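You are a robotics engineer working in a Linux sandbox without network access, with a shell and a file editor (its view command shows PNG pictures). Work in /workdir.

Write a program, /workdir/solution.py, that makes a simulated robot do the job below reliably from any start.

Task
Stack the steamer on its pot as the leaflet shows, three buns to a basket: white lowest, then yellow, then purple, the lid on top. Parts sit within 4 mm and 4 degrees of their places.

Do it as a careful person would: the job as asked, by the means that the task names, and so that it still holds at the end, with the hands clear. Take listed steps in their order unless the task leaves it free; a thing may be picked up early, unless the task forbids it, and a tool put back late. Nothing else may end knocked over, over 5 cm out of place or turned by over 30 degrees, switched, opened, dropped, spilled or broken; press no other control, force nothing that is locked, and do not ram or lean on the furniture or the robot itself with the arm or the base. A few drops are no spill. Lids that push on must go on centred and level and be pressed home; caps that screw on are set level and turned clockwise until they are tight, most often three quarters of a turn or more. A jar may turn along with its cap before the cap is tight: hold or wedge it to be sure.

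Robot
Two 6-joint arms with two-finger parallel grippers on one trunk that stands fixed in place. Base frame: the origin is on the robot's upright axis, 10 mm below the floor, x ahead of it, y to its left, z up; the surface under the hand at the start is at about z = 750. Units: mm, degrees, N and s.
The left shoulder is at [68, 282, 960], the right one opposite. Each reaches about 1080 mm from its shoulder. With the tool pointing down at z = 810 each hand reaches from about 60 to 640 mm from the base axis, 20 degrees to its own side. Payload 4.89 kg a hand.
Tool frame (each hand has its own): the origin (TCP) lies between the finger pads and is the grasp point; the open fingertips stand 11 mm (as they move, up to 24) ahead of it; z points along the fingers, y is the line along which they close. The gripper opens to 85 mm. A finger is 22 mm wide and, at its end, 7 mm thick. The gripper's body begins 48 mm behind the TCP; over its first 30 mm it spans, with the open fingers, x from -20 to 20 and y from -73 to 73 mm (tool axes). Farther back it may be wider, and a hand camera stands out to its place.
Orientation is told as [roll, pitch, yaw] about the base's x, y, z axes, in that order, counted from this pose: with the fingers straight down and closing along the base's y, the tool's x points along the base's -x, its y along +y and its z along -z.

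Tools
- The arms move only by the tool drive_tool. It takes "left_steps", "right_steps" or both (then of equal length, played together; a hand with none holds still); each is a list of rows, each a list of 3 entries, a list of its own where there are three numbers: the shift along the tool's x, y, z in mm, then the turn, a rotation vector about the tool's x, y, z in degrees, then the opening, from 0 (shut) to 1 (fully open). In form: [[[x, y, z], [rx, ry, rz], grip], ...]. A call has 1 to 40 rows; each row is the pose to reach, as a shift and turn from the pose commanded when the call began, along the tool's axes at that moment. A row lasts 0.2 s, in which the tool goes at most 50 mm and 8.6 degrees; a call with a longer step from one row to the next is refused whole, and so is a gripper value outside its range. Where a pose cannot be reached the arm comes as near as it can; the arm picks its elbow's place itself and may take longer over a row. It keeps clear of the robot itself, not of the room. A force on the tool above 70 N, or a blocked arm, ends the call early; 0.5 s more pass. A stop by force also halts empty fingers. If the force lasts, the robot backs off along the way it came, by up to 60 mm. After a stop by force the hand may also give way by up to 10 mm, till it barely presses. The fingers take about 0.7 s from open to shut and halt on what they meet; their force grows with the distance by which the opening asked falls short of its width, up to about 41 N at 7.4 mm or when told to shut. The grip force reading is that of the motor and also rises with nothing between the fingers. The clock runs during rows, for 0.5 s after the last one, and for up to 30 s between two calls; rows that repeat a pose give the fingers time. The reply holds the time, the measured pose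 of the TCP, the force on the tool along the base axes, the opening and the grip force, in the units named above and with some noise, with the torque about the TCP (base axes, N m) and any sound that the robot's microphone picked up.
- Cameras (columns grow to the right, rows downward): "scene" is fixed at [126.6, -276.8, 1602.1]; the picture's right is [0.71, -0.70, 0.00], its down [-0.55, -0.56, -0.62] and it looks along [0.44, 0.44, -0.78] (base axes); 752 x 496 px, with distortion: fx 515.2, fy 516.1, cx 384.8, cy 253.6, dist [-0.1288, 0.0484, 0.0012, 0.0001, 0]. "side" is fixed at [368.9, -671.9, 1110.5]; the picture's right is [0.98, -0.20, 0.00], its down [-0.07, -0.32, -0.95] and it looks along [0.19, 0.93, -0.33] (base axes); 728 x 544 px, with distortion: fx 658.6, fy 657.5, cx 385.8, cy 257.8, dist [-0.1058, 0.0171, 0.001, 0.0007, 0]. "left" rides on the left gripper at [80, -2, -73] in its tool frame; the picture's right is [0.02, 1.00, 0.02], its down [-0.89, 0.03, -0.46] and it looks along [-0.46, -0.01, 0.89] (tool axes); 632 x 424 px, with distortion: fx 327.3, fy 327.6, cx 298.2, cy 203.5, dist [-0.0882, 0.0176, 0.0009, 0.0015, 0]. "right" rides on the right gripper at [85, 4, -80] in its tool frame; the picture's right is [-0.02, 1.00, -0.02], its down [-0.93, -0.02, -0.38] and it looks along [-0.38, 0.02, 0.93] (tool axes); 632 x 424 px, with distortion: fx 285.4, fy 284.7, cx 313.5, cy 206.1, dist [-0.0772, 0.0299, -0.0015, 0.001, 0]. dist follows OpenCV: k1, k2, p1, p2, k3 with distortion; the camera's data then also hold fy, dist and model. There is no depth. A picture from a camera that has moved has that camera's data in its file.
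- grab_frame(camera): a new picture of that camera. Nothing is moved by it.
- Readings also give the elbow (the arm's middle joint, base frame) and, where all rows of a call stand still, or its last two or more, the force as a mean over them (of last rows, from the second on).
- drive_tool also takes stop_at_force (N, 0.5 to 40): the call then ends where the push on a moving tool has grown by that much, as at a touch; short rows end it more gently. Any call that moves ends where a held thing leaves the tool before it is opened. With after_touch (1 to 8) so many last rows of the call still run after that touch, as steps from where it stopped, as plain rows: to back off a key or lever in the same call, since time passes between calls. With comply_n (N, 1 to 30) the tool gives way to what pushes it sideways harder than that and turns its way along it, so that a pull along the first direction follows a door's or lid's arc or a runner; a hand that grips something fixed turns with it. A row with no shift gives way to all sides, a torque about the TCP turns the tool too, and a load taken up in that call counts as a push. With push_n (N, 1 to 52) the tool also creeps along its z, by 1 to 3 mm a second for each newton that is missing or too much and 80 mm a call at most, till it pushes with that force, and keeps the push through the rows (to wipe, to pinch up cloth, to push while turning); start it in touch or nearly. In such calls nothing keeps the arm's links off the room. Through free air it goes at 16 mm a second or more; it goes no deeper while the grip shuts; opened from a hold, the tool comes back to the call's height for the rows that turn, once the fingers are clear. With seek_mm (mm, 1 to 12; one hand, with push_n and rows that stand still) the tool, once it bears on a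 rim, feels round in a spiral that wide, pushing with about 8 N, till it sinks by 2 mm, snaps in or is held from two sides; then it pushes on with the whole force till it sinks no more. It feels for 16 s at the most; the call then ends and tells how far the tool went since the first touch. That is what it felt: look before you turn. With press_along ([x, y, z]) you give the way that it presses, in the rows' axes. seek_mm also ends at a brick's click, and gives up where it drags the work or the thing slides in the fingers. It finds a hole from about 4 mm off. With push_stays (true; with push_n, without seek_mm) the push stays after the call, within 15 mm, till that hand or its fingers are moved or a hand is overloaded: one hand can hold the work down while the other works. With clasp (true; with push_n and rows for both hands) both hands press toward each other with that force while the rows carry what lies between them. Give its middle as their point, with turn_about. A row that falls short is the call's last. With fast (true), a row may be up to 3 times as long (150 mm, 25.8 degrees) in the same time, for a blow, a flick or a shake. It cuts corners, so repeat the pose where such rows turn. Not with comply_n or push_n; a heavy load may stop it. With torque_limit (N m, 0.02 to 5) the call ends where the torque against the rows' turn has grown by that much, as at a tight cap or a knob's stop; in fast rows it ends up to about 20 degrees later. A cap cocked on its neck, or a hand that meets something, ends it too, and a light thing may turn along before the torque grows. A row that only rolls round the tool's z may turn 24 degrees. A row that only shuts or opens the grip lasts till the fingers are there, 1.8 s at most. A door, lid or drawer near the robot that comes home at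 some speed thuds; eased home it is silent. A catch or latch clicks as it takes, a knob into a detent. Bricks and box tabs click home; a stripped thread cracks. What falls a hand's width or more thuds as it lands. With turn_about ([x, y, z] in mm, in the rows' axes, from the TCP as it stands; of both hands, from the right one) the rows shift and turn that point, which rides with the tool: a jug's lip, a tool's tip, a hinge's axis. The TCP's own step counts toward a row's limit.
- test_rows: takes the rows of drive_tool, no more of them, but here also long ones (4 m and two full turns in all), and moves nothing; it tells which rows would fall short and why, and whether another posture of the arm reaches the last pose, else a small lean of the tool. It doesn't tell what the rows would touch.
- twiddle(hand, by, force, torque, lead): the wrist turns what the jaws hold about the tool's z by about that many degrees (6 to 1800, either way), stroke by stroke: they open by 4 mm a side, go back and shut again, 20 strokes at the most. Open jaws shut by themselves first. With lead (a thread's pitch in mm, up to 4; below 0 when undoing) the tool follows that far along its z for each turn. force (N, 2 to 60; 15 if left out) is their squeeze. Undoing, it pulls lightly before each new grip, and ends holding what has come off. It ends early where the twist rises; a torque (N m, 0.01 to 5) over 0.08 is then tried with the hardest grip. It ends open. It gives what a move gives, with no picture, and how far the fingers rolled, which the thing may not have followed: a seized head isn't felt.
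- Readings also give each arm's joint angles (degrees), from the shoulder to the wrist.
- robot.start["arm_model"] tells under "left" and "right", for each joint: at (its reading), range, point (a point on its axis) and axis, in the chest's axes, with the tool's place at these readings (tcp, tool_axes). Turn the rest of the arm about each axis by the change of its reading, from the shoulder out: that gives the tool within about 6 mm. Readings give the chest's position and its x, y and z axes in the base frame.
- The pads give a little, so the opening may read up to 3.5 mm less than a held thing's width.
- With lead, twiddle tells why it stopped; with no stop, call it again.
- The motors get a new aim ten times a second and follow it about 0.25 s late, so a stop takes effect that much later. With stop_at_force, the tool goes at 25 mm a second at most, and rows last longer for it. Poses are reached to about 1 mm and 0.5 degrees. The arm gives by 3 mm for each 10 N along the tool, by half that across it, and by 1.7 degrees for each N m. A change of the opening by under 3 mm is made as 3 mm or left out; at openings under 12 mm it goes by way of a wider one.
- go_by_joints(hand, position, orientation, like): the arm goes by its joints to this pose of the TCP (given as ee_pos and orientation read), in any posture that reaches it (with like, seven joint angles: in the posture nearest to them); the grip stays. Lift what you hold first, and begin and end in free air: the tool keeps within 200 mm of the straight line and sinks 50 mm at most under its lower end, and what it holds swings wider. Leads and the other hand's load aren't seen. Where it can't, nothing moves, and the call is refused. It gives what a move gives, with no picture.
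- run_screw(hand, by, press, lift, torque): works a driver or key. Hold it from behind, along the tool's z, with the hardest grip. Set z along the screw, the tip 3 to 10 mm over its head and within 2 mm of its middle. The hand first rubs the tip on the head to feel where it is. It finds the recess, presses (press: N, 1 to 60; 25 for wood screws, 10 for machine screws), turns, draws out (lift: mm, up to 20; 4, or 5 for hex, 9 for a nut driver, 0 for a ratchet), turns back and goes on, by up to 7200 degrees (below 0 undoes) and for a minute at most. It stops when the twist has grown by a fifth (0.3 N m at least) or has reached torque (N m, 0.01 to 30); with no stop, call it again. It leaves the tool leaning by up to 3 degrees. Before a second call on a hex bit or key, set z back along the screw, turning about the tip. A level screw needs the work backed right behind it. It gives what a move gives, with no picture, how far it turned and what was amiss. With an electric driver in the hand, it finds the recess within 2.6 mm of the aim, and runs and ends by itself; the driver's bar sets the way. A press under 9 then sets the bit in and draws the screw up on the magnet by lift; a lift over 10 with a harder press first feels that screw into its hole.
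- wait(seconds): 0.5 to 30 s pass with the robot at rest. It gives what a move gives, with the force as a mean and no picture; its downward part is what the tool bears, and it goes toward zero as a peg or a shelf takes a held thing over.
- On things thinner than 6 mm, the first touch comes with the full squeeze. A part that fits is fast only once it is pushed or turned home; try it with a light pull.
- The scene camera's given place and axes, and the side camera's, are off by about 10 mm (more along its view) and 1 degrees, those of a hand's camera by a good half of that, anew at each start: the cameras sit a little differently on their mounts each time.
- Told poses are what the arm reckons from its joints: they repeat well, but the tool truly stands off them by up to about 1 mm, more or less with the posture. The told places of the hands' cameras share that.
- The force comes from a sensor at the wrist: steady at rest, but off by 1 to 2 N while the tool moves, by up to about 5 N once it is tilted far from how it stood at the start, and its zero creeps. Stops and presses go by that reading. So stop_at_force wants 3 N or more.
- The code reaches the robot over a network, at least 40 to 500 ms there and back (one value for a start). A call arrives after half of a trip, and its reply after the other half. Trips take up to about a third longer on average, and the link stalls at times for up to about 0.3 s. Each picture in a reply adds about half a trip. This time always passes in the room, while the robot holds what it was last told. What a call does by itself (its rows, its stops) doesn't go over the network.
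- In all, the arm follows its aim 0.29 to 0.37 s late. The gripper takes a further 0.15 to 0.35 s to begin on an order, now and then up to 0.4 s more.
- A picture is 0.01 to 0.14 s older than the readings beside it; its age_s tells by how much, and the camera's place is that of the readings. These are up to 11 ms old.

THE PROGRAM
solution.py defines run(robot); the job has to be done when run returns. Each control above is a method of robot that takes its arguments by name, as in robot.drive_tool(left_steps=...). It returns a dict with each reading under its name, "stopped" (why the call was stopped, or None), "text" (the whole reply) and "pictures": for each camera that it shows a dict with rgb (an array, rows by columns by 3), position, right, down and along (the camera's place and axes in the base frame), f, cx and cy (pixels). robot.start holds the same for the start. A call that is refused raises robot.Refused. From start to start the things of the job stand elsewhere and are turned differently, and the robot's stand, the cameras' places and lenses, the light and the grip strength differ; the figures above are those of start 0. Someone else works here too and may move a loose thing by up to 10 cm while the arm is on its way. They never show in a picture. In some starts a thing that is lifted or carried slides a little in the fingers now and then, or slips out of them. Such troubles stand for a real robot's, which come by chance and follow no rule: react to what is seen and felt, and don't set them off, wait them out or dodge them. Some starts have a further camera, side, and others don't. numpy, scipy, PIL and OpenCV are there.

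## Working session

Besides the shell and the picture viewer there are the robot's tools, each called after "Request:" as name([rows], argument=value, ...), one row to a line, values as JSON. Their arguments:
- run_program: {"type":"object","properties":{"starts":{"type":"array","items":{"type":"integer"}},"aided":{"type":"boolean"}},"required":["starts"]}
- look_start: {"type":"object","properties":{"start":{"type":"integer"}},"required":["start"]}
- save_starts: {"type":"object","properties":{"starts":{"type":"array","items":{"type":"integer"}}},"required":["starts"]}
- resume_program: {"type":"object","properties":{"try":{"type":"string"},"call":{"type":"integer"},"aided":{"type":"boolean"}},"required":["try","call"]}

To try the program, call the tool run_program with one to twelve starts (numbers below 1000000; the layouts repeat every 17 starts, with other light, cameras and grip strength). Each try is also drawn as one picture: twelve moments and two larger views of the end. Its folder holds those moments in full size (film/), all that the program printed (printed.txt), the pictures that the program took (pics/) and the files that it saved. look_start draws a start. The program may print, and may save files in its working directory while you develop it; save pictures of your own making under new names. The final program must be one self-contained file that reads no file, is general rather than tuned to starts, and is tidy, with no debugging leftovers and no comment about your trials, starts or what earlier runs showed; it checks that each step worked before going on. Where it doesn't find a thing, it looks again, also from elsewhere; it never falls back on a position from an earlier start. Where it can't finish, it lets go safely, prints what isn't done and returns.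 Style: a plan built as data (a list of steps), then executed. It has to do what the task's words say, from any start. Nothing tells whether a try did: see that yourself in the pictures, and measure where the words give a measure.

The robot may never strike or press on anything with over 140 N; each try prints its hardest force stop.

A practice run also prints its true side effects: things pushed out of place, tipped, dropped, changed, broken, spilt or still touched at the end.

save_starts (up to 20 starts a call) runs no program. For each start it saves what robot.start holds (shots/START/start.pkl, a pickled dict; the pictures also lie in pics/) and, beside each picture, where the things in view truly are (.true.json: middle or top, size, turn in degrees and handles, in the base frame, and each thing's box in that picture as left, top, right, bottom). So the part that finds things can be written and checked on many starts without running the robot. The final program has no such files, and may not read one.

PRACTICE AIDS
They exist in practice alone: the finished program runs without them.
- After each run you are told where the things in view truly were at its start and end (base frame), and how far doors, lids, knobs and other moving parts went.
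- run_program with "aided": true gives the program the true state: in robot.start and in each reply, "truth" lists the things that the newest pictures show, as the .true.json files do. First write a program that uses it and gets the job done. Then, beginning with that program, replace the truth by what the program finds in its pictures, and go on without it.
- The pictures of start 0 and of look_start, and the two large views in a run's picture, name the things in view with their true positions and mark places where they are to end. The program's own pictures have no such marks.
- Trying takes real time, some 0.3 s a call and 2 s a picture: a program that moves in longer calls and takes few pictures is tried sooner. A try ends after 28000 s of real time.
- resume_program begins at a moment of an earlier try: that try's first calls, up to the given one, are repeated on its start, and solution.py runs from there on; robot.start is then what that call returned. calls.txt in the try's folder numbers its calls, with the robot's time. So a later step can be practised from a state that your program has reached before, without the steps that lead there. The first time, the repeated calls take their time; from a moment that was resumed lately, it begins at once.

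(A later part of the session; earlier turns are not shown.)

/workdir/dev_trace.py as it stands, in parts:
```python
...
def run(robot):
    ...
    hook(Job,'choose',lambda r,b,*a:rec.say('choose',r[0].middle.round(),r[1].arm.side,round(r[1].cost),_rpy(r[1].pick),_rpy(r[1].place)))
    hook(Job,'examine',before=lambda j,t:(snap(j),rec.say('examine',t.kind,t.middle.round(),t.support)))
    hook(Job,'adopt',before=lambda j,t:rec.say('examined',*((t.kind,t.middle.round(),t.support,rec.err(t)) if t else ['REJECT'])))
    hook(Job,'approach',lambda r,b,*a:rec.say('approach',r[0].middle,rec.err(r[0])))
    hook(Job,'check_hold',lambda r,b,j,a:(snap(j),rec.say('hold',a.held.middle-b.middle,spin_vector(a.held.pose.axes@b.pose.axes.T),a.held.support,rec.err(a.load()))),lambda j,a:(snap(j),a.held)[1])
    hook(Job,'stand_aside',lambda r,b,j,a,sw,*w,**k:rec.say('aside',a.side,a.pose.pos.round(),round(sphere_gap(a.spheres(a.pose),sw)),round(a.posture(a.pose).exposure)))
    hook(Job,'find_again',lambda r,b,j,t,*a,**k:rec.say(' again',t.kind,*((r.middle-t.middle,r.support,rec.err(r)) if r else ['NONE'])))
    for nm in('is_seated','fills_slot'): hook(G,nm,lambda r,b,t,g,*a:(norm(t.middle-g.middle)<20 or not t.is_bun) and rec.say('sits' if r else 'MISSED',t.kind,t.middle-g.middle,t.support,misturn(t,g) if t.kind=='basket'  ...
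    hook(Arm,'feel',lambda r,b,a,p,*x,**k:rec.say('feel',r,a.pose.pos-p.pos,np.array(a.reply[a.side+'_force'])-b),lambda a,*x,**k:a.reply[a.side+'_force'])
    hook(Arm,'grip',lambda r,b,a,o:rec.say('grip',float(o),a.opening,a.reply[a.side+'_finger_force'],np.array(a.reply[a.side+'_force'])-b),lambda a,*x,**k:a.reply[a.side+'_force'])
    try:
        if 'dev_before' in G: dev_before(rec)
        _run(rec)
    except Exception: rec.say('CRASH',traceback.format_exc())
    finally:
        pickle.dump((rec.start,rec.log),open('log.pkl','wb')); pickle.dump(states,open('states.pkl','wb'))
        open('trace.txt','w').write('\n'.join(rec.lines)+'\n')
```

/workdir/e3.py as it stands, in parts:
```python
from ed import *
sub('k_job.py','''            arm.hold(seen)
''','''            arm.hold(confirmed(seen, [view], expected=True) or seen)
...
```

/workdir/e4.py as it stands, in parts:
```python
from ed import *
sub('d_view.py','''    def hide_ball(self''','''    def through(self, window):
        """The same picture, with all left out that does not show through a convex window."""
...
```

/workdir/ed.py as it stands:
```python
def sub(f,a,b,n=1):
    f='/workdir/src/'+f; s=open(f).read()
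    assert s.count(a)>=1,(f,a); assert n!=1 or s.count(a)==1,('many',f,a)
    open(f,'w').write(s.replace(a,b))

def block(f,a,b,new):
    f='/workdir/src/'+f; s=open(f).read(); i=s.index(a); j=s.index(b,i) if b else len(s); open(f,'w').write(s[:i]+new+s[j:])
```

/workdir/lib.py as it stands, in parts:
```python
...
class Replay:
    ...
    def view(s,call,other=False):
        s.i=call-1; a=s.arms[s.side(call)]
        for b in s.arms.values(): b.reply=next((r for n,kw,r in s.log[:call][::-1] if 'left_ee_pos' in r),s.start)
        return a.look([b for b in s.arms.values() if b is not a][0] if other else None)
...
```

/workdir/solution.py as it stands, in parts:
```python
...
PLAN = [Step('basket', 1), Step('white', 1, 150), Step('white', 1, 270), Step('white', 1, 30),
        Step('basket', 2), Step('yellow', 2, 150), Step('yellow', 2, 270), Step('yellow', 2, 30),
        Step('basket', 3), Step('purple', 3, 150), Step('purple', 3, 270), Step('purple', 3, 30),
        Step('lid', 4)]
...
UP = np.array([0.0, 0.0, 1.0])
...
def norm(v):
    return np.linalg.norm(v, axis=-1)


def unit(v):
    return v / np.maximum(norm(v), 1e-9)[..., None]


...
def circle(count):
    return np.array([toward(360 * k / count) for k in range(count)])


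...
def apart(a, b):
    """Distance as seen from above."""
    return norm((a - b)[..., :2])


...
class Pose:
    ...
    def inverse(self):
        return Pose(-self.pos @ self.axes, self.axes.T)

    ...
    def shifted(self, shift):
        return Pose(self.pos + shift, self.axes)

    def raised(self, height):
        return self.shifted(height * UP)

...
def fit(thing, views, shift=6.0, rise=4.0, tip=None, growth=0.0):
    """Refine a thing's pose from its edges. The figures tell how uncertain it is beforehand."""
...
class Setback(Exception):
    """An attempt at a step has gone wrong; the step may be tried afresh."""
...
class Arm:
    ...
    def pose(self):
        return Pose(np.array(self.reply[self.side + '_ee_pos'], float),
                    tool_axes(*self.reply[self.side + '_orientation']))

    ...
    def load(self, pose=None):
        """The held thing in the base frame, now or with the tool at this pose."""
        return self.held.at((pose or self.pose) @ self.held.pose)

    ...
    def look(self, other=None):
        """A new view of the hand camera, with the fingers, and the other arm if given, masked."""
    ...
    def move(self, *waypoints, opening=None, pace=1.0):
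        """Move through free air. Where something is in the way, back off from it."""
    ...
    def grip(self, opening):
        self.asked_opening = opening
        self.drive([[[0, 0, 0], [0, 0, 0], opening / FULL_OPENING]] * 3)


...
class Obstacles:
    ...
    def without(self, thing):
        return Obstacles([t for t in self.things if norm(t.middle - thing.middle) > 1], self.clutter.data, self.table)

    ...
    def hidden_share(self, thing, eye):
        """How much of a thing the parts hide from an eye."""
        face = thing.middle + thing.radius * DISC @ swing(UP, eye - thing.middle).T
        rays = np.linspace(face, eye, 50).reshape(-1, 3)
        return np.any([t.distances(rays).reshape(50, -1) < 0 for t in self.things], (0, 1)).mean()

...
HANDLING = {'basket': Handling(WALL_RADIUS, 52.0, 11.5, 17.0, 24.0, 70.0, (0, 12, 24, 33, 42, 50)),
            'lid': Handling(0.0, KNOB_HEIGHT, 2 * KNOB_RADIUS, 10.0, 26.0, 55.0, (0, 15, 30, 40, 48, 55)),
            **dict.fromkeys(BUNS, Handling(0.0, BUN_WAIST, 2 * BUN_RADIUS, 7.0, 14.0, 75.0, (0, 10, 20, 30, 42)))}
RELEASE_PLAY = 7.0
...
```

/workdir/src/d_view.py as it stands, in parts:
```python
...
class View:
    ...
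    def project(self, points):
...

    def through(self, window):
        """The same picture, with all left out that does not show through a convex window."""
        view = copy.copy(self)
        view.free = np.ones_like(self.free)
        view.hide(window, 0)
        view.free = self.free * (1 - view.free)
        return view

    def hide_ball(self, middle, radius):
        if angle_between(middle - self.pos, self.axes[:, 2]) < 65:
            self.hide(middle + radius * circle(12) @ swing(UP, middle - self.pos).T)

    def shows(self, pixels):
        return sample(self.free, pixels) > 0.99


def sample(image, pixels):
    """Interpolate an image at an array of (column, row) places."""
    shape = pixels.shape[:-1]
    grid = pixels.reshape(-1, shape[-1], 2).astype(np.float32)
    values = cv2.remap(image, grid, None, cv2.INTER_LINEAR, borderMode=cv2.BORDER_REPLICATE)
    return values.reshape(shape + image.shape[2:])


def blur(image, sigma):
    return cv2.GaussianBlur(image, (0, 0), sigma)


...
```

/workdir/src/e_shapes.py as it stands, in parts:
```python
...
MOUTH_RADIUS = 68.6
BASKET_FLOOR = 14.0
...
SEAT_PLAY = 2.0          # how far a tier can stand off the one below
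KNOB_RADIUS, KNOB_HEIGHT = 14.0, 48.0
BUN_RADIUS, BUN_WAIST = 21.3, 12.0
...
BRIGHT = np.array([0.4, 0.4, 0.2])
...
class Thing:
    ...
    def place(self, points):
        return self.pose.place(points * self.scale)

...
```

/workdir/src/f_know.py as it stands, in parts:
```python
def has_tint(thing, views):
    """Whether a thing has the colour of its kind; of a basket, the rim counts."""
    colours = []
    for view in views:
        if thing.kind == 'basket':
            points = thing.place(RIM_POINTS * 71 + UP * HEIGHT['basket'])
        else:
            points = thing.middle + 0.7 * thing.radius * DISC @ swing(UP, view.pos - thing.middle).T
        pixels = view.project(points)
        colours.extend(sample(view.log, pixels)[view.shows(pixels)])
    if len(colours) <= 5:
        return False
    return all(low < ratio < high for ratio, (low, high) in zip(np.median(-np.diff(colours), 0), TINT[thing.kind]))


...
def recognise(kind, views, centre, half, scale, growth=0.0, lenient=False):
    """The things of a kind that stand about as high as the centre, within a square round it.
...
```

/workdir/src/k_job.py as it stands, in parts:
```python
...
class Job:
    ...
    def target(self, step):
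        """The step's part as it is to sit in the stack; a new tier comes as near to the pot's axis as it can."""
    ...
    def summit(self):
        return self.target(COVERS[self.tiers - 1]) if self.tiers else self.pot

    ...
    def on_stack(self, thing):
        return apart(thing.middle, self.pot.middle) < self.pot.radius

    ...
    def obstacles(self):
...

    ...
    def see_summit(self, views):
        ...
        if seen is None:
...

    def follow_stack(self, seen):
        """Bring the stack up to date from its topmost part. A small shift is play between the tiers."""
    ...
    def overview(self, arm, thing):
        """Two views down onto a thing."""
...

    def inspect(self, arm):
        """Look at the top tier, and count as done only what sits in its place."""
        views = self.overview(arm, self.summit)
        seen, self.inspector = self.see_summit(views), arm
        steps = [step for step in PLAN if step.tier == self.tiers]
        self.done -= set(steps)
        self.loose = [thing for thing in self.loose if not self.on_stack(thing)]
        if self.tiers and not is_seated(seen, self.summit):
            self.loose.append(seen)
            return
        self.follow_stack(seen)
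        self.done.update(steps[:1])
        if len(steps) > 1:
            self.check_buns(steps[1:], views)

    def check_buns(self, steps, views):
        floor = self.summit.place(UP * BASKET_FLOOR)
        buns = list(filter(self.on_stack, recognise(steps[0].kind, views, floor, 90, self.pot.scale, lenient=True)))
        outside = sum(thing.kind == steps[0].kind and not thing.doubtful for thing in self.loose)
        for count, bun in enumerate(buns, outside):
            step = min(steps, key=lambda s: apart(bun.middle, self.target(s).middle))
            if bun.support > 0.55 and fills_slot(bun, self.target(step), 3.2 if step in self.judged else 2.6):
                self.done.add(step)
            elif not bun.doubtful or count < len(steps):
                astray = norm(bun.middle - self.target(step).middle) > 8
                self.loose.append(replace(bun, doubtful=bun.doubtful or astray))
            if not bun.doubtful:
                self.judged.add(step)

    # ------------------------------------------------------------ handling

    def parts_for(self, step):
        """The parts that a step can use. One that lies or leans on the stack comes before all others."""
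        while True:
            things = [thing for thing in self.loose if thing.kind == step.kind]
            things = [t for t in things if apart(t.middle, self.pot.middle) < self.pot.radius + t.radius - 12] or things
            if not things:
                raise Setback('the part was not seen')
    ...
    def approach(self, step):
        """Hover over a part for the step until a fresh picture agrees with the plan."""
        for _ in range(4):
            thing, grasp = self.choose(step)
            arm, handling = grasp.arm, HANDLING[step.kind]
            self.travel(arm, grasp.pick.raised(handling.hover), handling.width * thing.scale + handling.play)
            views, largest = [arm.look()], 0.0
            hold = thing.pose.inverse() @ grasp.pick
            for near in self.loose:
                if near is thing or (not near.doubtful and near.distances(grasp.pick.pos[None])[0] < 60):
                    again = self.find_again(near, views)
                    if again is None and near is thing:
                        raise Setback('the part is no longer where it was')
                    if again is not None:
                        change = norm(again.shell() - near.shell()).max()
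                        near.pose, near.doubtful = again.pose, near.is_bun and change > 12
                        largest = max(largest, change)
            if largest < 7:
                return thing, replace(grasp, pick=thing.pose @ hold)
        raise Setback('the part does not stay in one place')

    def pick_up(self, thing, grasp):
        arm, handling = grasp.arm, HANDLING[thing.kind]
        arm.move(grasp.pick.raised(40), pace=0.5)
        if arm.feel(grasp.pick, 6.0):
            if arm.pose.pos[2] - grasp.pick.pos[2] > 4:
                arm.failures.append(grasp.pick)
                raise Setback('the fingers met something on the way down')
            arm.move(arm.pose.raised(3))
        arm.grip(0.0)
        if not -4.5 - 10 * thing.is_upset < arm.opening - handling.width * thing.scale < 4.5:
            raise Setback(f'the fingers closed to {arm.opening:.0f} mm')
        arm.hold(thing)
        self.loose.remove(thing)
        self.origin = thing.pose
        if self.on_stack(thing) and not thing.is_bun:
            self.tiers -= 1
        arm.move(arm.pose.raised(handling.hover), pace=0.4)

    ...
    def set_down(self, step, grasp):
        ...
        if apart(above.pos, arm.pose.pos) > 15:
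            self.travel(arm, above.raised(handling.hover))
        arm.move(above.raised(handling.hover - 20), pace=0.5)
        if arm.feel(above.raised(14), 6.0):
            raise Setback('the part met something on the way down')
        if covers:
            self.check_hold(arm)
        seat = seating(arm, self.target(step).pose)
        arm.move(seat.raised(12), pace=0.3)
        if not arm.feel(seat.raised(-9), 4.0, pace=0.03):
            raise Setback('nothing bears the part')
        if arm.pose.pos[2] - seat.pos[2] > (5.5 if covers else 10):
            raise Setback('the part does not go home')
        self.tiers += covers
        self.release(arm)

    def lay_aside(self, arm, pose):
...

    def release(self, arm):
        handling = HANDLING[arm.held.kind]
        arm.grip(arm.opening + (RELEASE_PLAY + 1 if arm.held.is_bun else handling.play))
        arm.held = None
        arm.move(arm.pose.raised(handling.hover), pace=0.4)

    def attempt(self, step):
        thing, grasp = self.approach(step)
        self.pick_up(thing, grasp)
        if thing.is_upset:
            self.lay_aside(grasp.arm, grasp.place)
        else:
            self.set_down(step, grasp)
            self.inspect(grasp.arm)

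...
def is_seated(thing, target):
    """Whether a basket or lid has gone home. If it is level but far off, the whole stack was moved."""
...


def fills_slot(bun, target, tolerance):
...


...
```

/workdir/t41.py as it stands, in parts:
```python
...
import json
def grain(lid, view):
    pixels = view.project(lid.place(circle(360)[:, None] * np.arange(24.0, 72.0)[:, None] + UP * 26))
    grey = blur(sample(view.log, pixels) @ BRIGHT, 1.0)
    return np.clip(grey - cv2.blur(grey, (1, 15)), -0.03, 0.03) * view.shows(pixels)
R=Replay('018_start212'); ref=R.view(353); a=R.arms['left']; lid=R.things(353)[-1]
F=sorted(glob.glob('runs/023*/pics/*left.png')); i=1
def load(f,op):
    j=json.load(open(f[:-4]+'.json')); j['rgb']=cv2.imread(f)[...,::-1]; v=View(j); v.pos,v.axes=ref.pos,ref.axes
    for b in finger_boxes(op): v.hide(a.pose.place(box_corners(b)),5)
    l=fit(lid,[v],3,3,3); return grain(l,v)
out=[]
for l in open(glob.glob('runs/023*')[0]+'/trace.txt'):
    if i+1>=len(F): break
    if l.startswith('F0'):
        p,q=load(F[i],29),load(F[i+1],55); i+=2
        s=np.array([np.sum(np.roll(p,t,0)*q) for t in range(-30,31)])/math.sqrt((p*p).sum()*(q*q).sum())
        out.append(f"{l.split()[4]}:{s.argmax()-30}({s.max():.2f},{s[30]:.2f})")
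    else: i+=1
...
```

```bash
cd /workdir && cat > e5.py <<'EOF'
from ed import *
block('d_view.py','    def through(self, window):','    def hide_ball','')
sub('f_know.py','def has_tint(thing, views):','''def grain(lid, view):
    """The pattern of a lid's top, unrolled: one row for each degree."""
    rings = circle(360)[:, None] * np.arange(24.0, 72.0)[:, None] + UP * LID_TOP
    pixels = view.project(fit(lid, [view], 3, 3).place(rings))
    grey = blur(sample(view.log, pixels) @ BRIGHT, 1.0)
    pattern = np.clip(grey - cv2.blur(grey, (1, 15)), -0.03, 0.03) * view.shows(pixels)
    return pattern / (np.linalg.norm(pattern) + 1e-9)


def has_turned(before, after):
    """Whether two unrolled patterns match clearly better when one is turned by some degrees."""
    turns = np.arange(-30, 31)
    match = np.array([np.sum(np.roll(before, turn, 0) * after) for turn in turns])
    return match.max() > match[abs(turns) <= 1].max() + 0.1


def has_tint(thing, views):''')
sub('e_shapes.py','KNOB_RADIUS, KNOB_HEIGHT','LID_TOP = 26.0\nKNOB_RADIUS, KNOB_HEIGHT')
block('k_job.py','    def inspect(self, arm):','    # ------------------------------------------------------------ handling','''    def inspect(self, arm):
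        """Look at the top tier, and count as done only what sits in its place."""
        views = self.overview(arm, self.summit)
        seen, self.inspector = self.see_summit(views), arm
        steps, buns = [step for step in PLAN if step.tier == self.tiers], []
        if seen.kind == 'basket':
            found = recognise(steps[-1].kind, views, seen.place(UP * BASKET_FLOOR), 90, seen.scale, lenient=True)
            buns = list(filter(self.on_stack, found))
        self.done -= set(steps)
        self.loose = [thing for thing in self.loose if not self.on_stack(thing)]
        if self.tiers and not is_seated(seen, self.summit):
            self.loose += [seen] + buns
            return
        self.follow_stack(seen)
        self.done.update(steps[:1])
        if buns:
            self.judge_buns(steps[1:], buns)

    def judge_buns(self, steps, buns):
        outside = sum(thing.kind == steps[0].kind and not thing.doubtful for thing in self.loose)
        for count, bun in enumerate(buns, outside):
            step = min(steps, key=lambda s: apart(bun.middle, self.target(s).middle))
            if bun.support > 0.55 and fills_slot(bun, self.target(step), 3.2 if step in self.judged else 2.6):
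                self.done.add(step)
            elif not bun.doubtful or count < len(steps):
                astray = norm(bun.middle - self.target(step).middle) > 8
                self.loose.append(replace(bun, doubtful=bun.doubtful or astray))
            if not bun.doubtful:
                self.judged.add(step)

''')
sub('k_job.py','''            hold = thing.pose.inverse() @ grasp.pick
''','''            hold = thing.pose.inverse() @ grasp.pick
            in_sight = self.obstacles.without(thing).hidden_share(thing, views[0].pos) < 0.2 or not thing.is_bun
''')
sub('k_job.py','if again is None and near is thing:','if again is None and near is thing and in_sight:')
sub('k_job.py','''        if self.on_stack(thing) and not thing.is_bun:
            self.tiers -= 1
''','''        if self.on_stack(thing) and thing.is_bun:
            inward = (self.summit.middle - thing.middle) * [1, 1, 0]
            under_rim = max(norm(inward) + thing.radius + 4 - MOUTH_RADIUS * thing.scale, 0)
            arm.move(arm.pose.shifted(under_rim * unit(inward) + 2 * UP), pace=0.15)
        elif self.on_stack(thing):
            self.tiers -= 1
''')
sub('k_job.py','''        arm.move(seat.raised(12), pace=0.3)
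''','''        arm.move(seat.raised(12), pace=0.3)
        pattern = grain(arm.load(), arm.look()) if step.kind == 'lid' else None
''')
sub('k_job.py','''        self.tiers += covers
        self.release(arm)
''','''        self.release(arm, pattern)
        self.tiers += covers
''')
block('k_job.py','    def release(self, arm):','    def attempt','''    def release(self, arm, pattern=None):
        """Let go and rise. A lid whose pattern has turned is taken again, to see to what lies under it."""
        handling = HANDLING[arm.held.kind]
        arm.grip(arm.opening + (RELEASE_PLAY + 1 if arm.held.is_bun else handling.play))
        if pattern is not None and has_turned(pattern, grain(arm.load(), arm.look())):
            arm.grip(0.0)
            raise Setback('the lid jolted as it landed')
        arm.held = None
        arm.move(arm.pose.raised(handling.hover), pace=0.4)

''')
EOF
python3 e5.py && sed -i "s|    hook(Arm,'feel'|    hook(G,'has_turned',lambda r,b,p,q:rec.say('PRINT grain',r,*[(int(np.argmax(m))-30,round(float(max(m)),2),round(float(max(m[29:32])),2)) for m in [[np.sum(np.roll(p,t,0)*q) for t in range(-30,31)]]]))\n    hook(Arm,'feel'|" dev_trace.py && ./mk.sh && python3 lint.py solution.py; ./mk.sh dev_trace.py
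```

```text
1598 solution.py
undefined set()
unused {'__init__', '__matmul__', '__str__'}
long []
1657 solution.py
```

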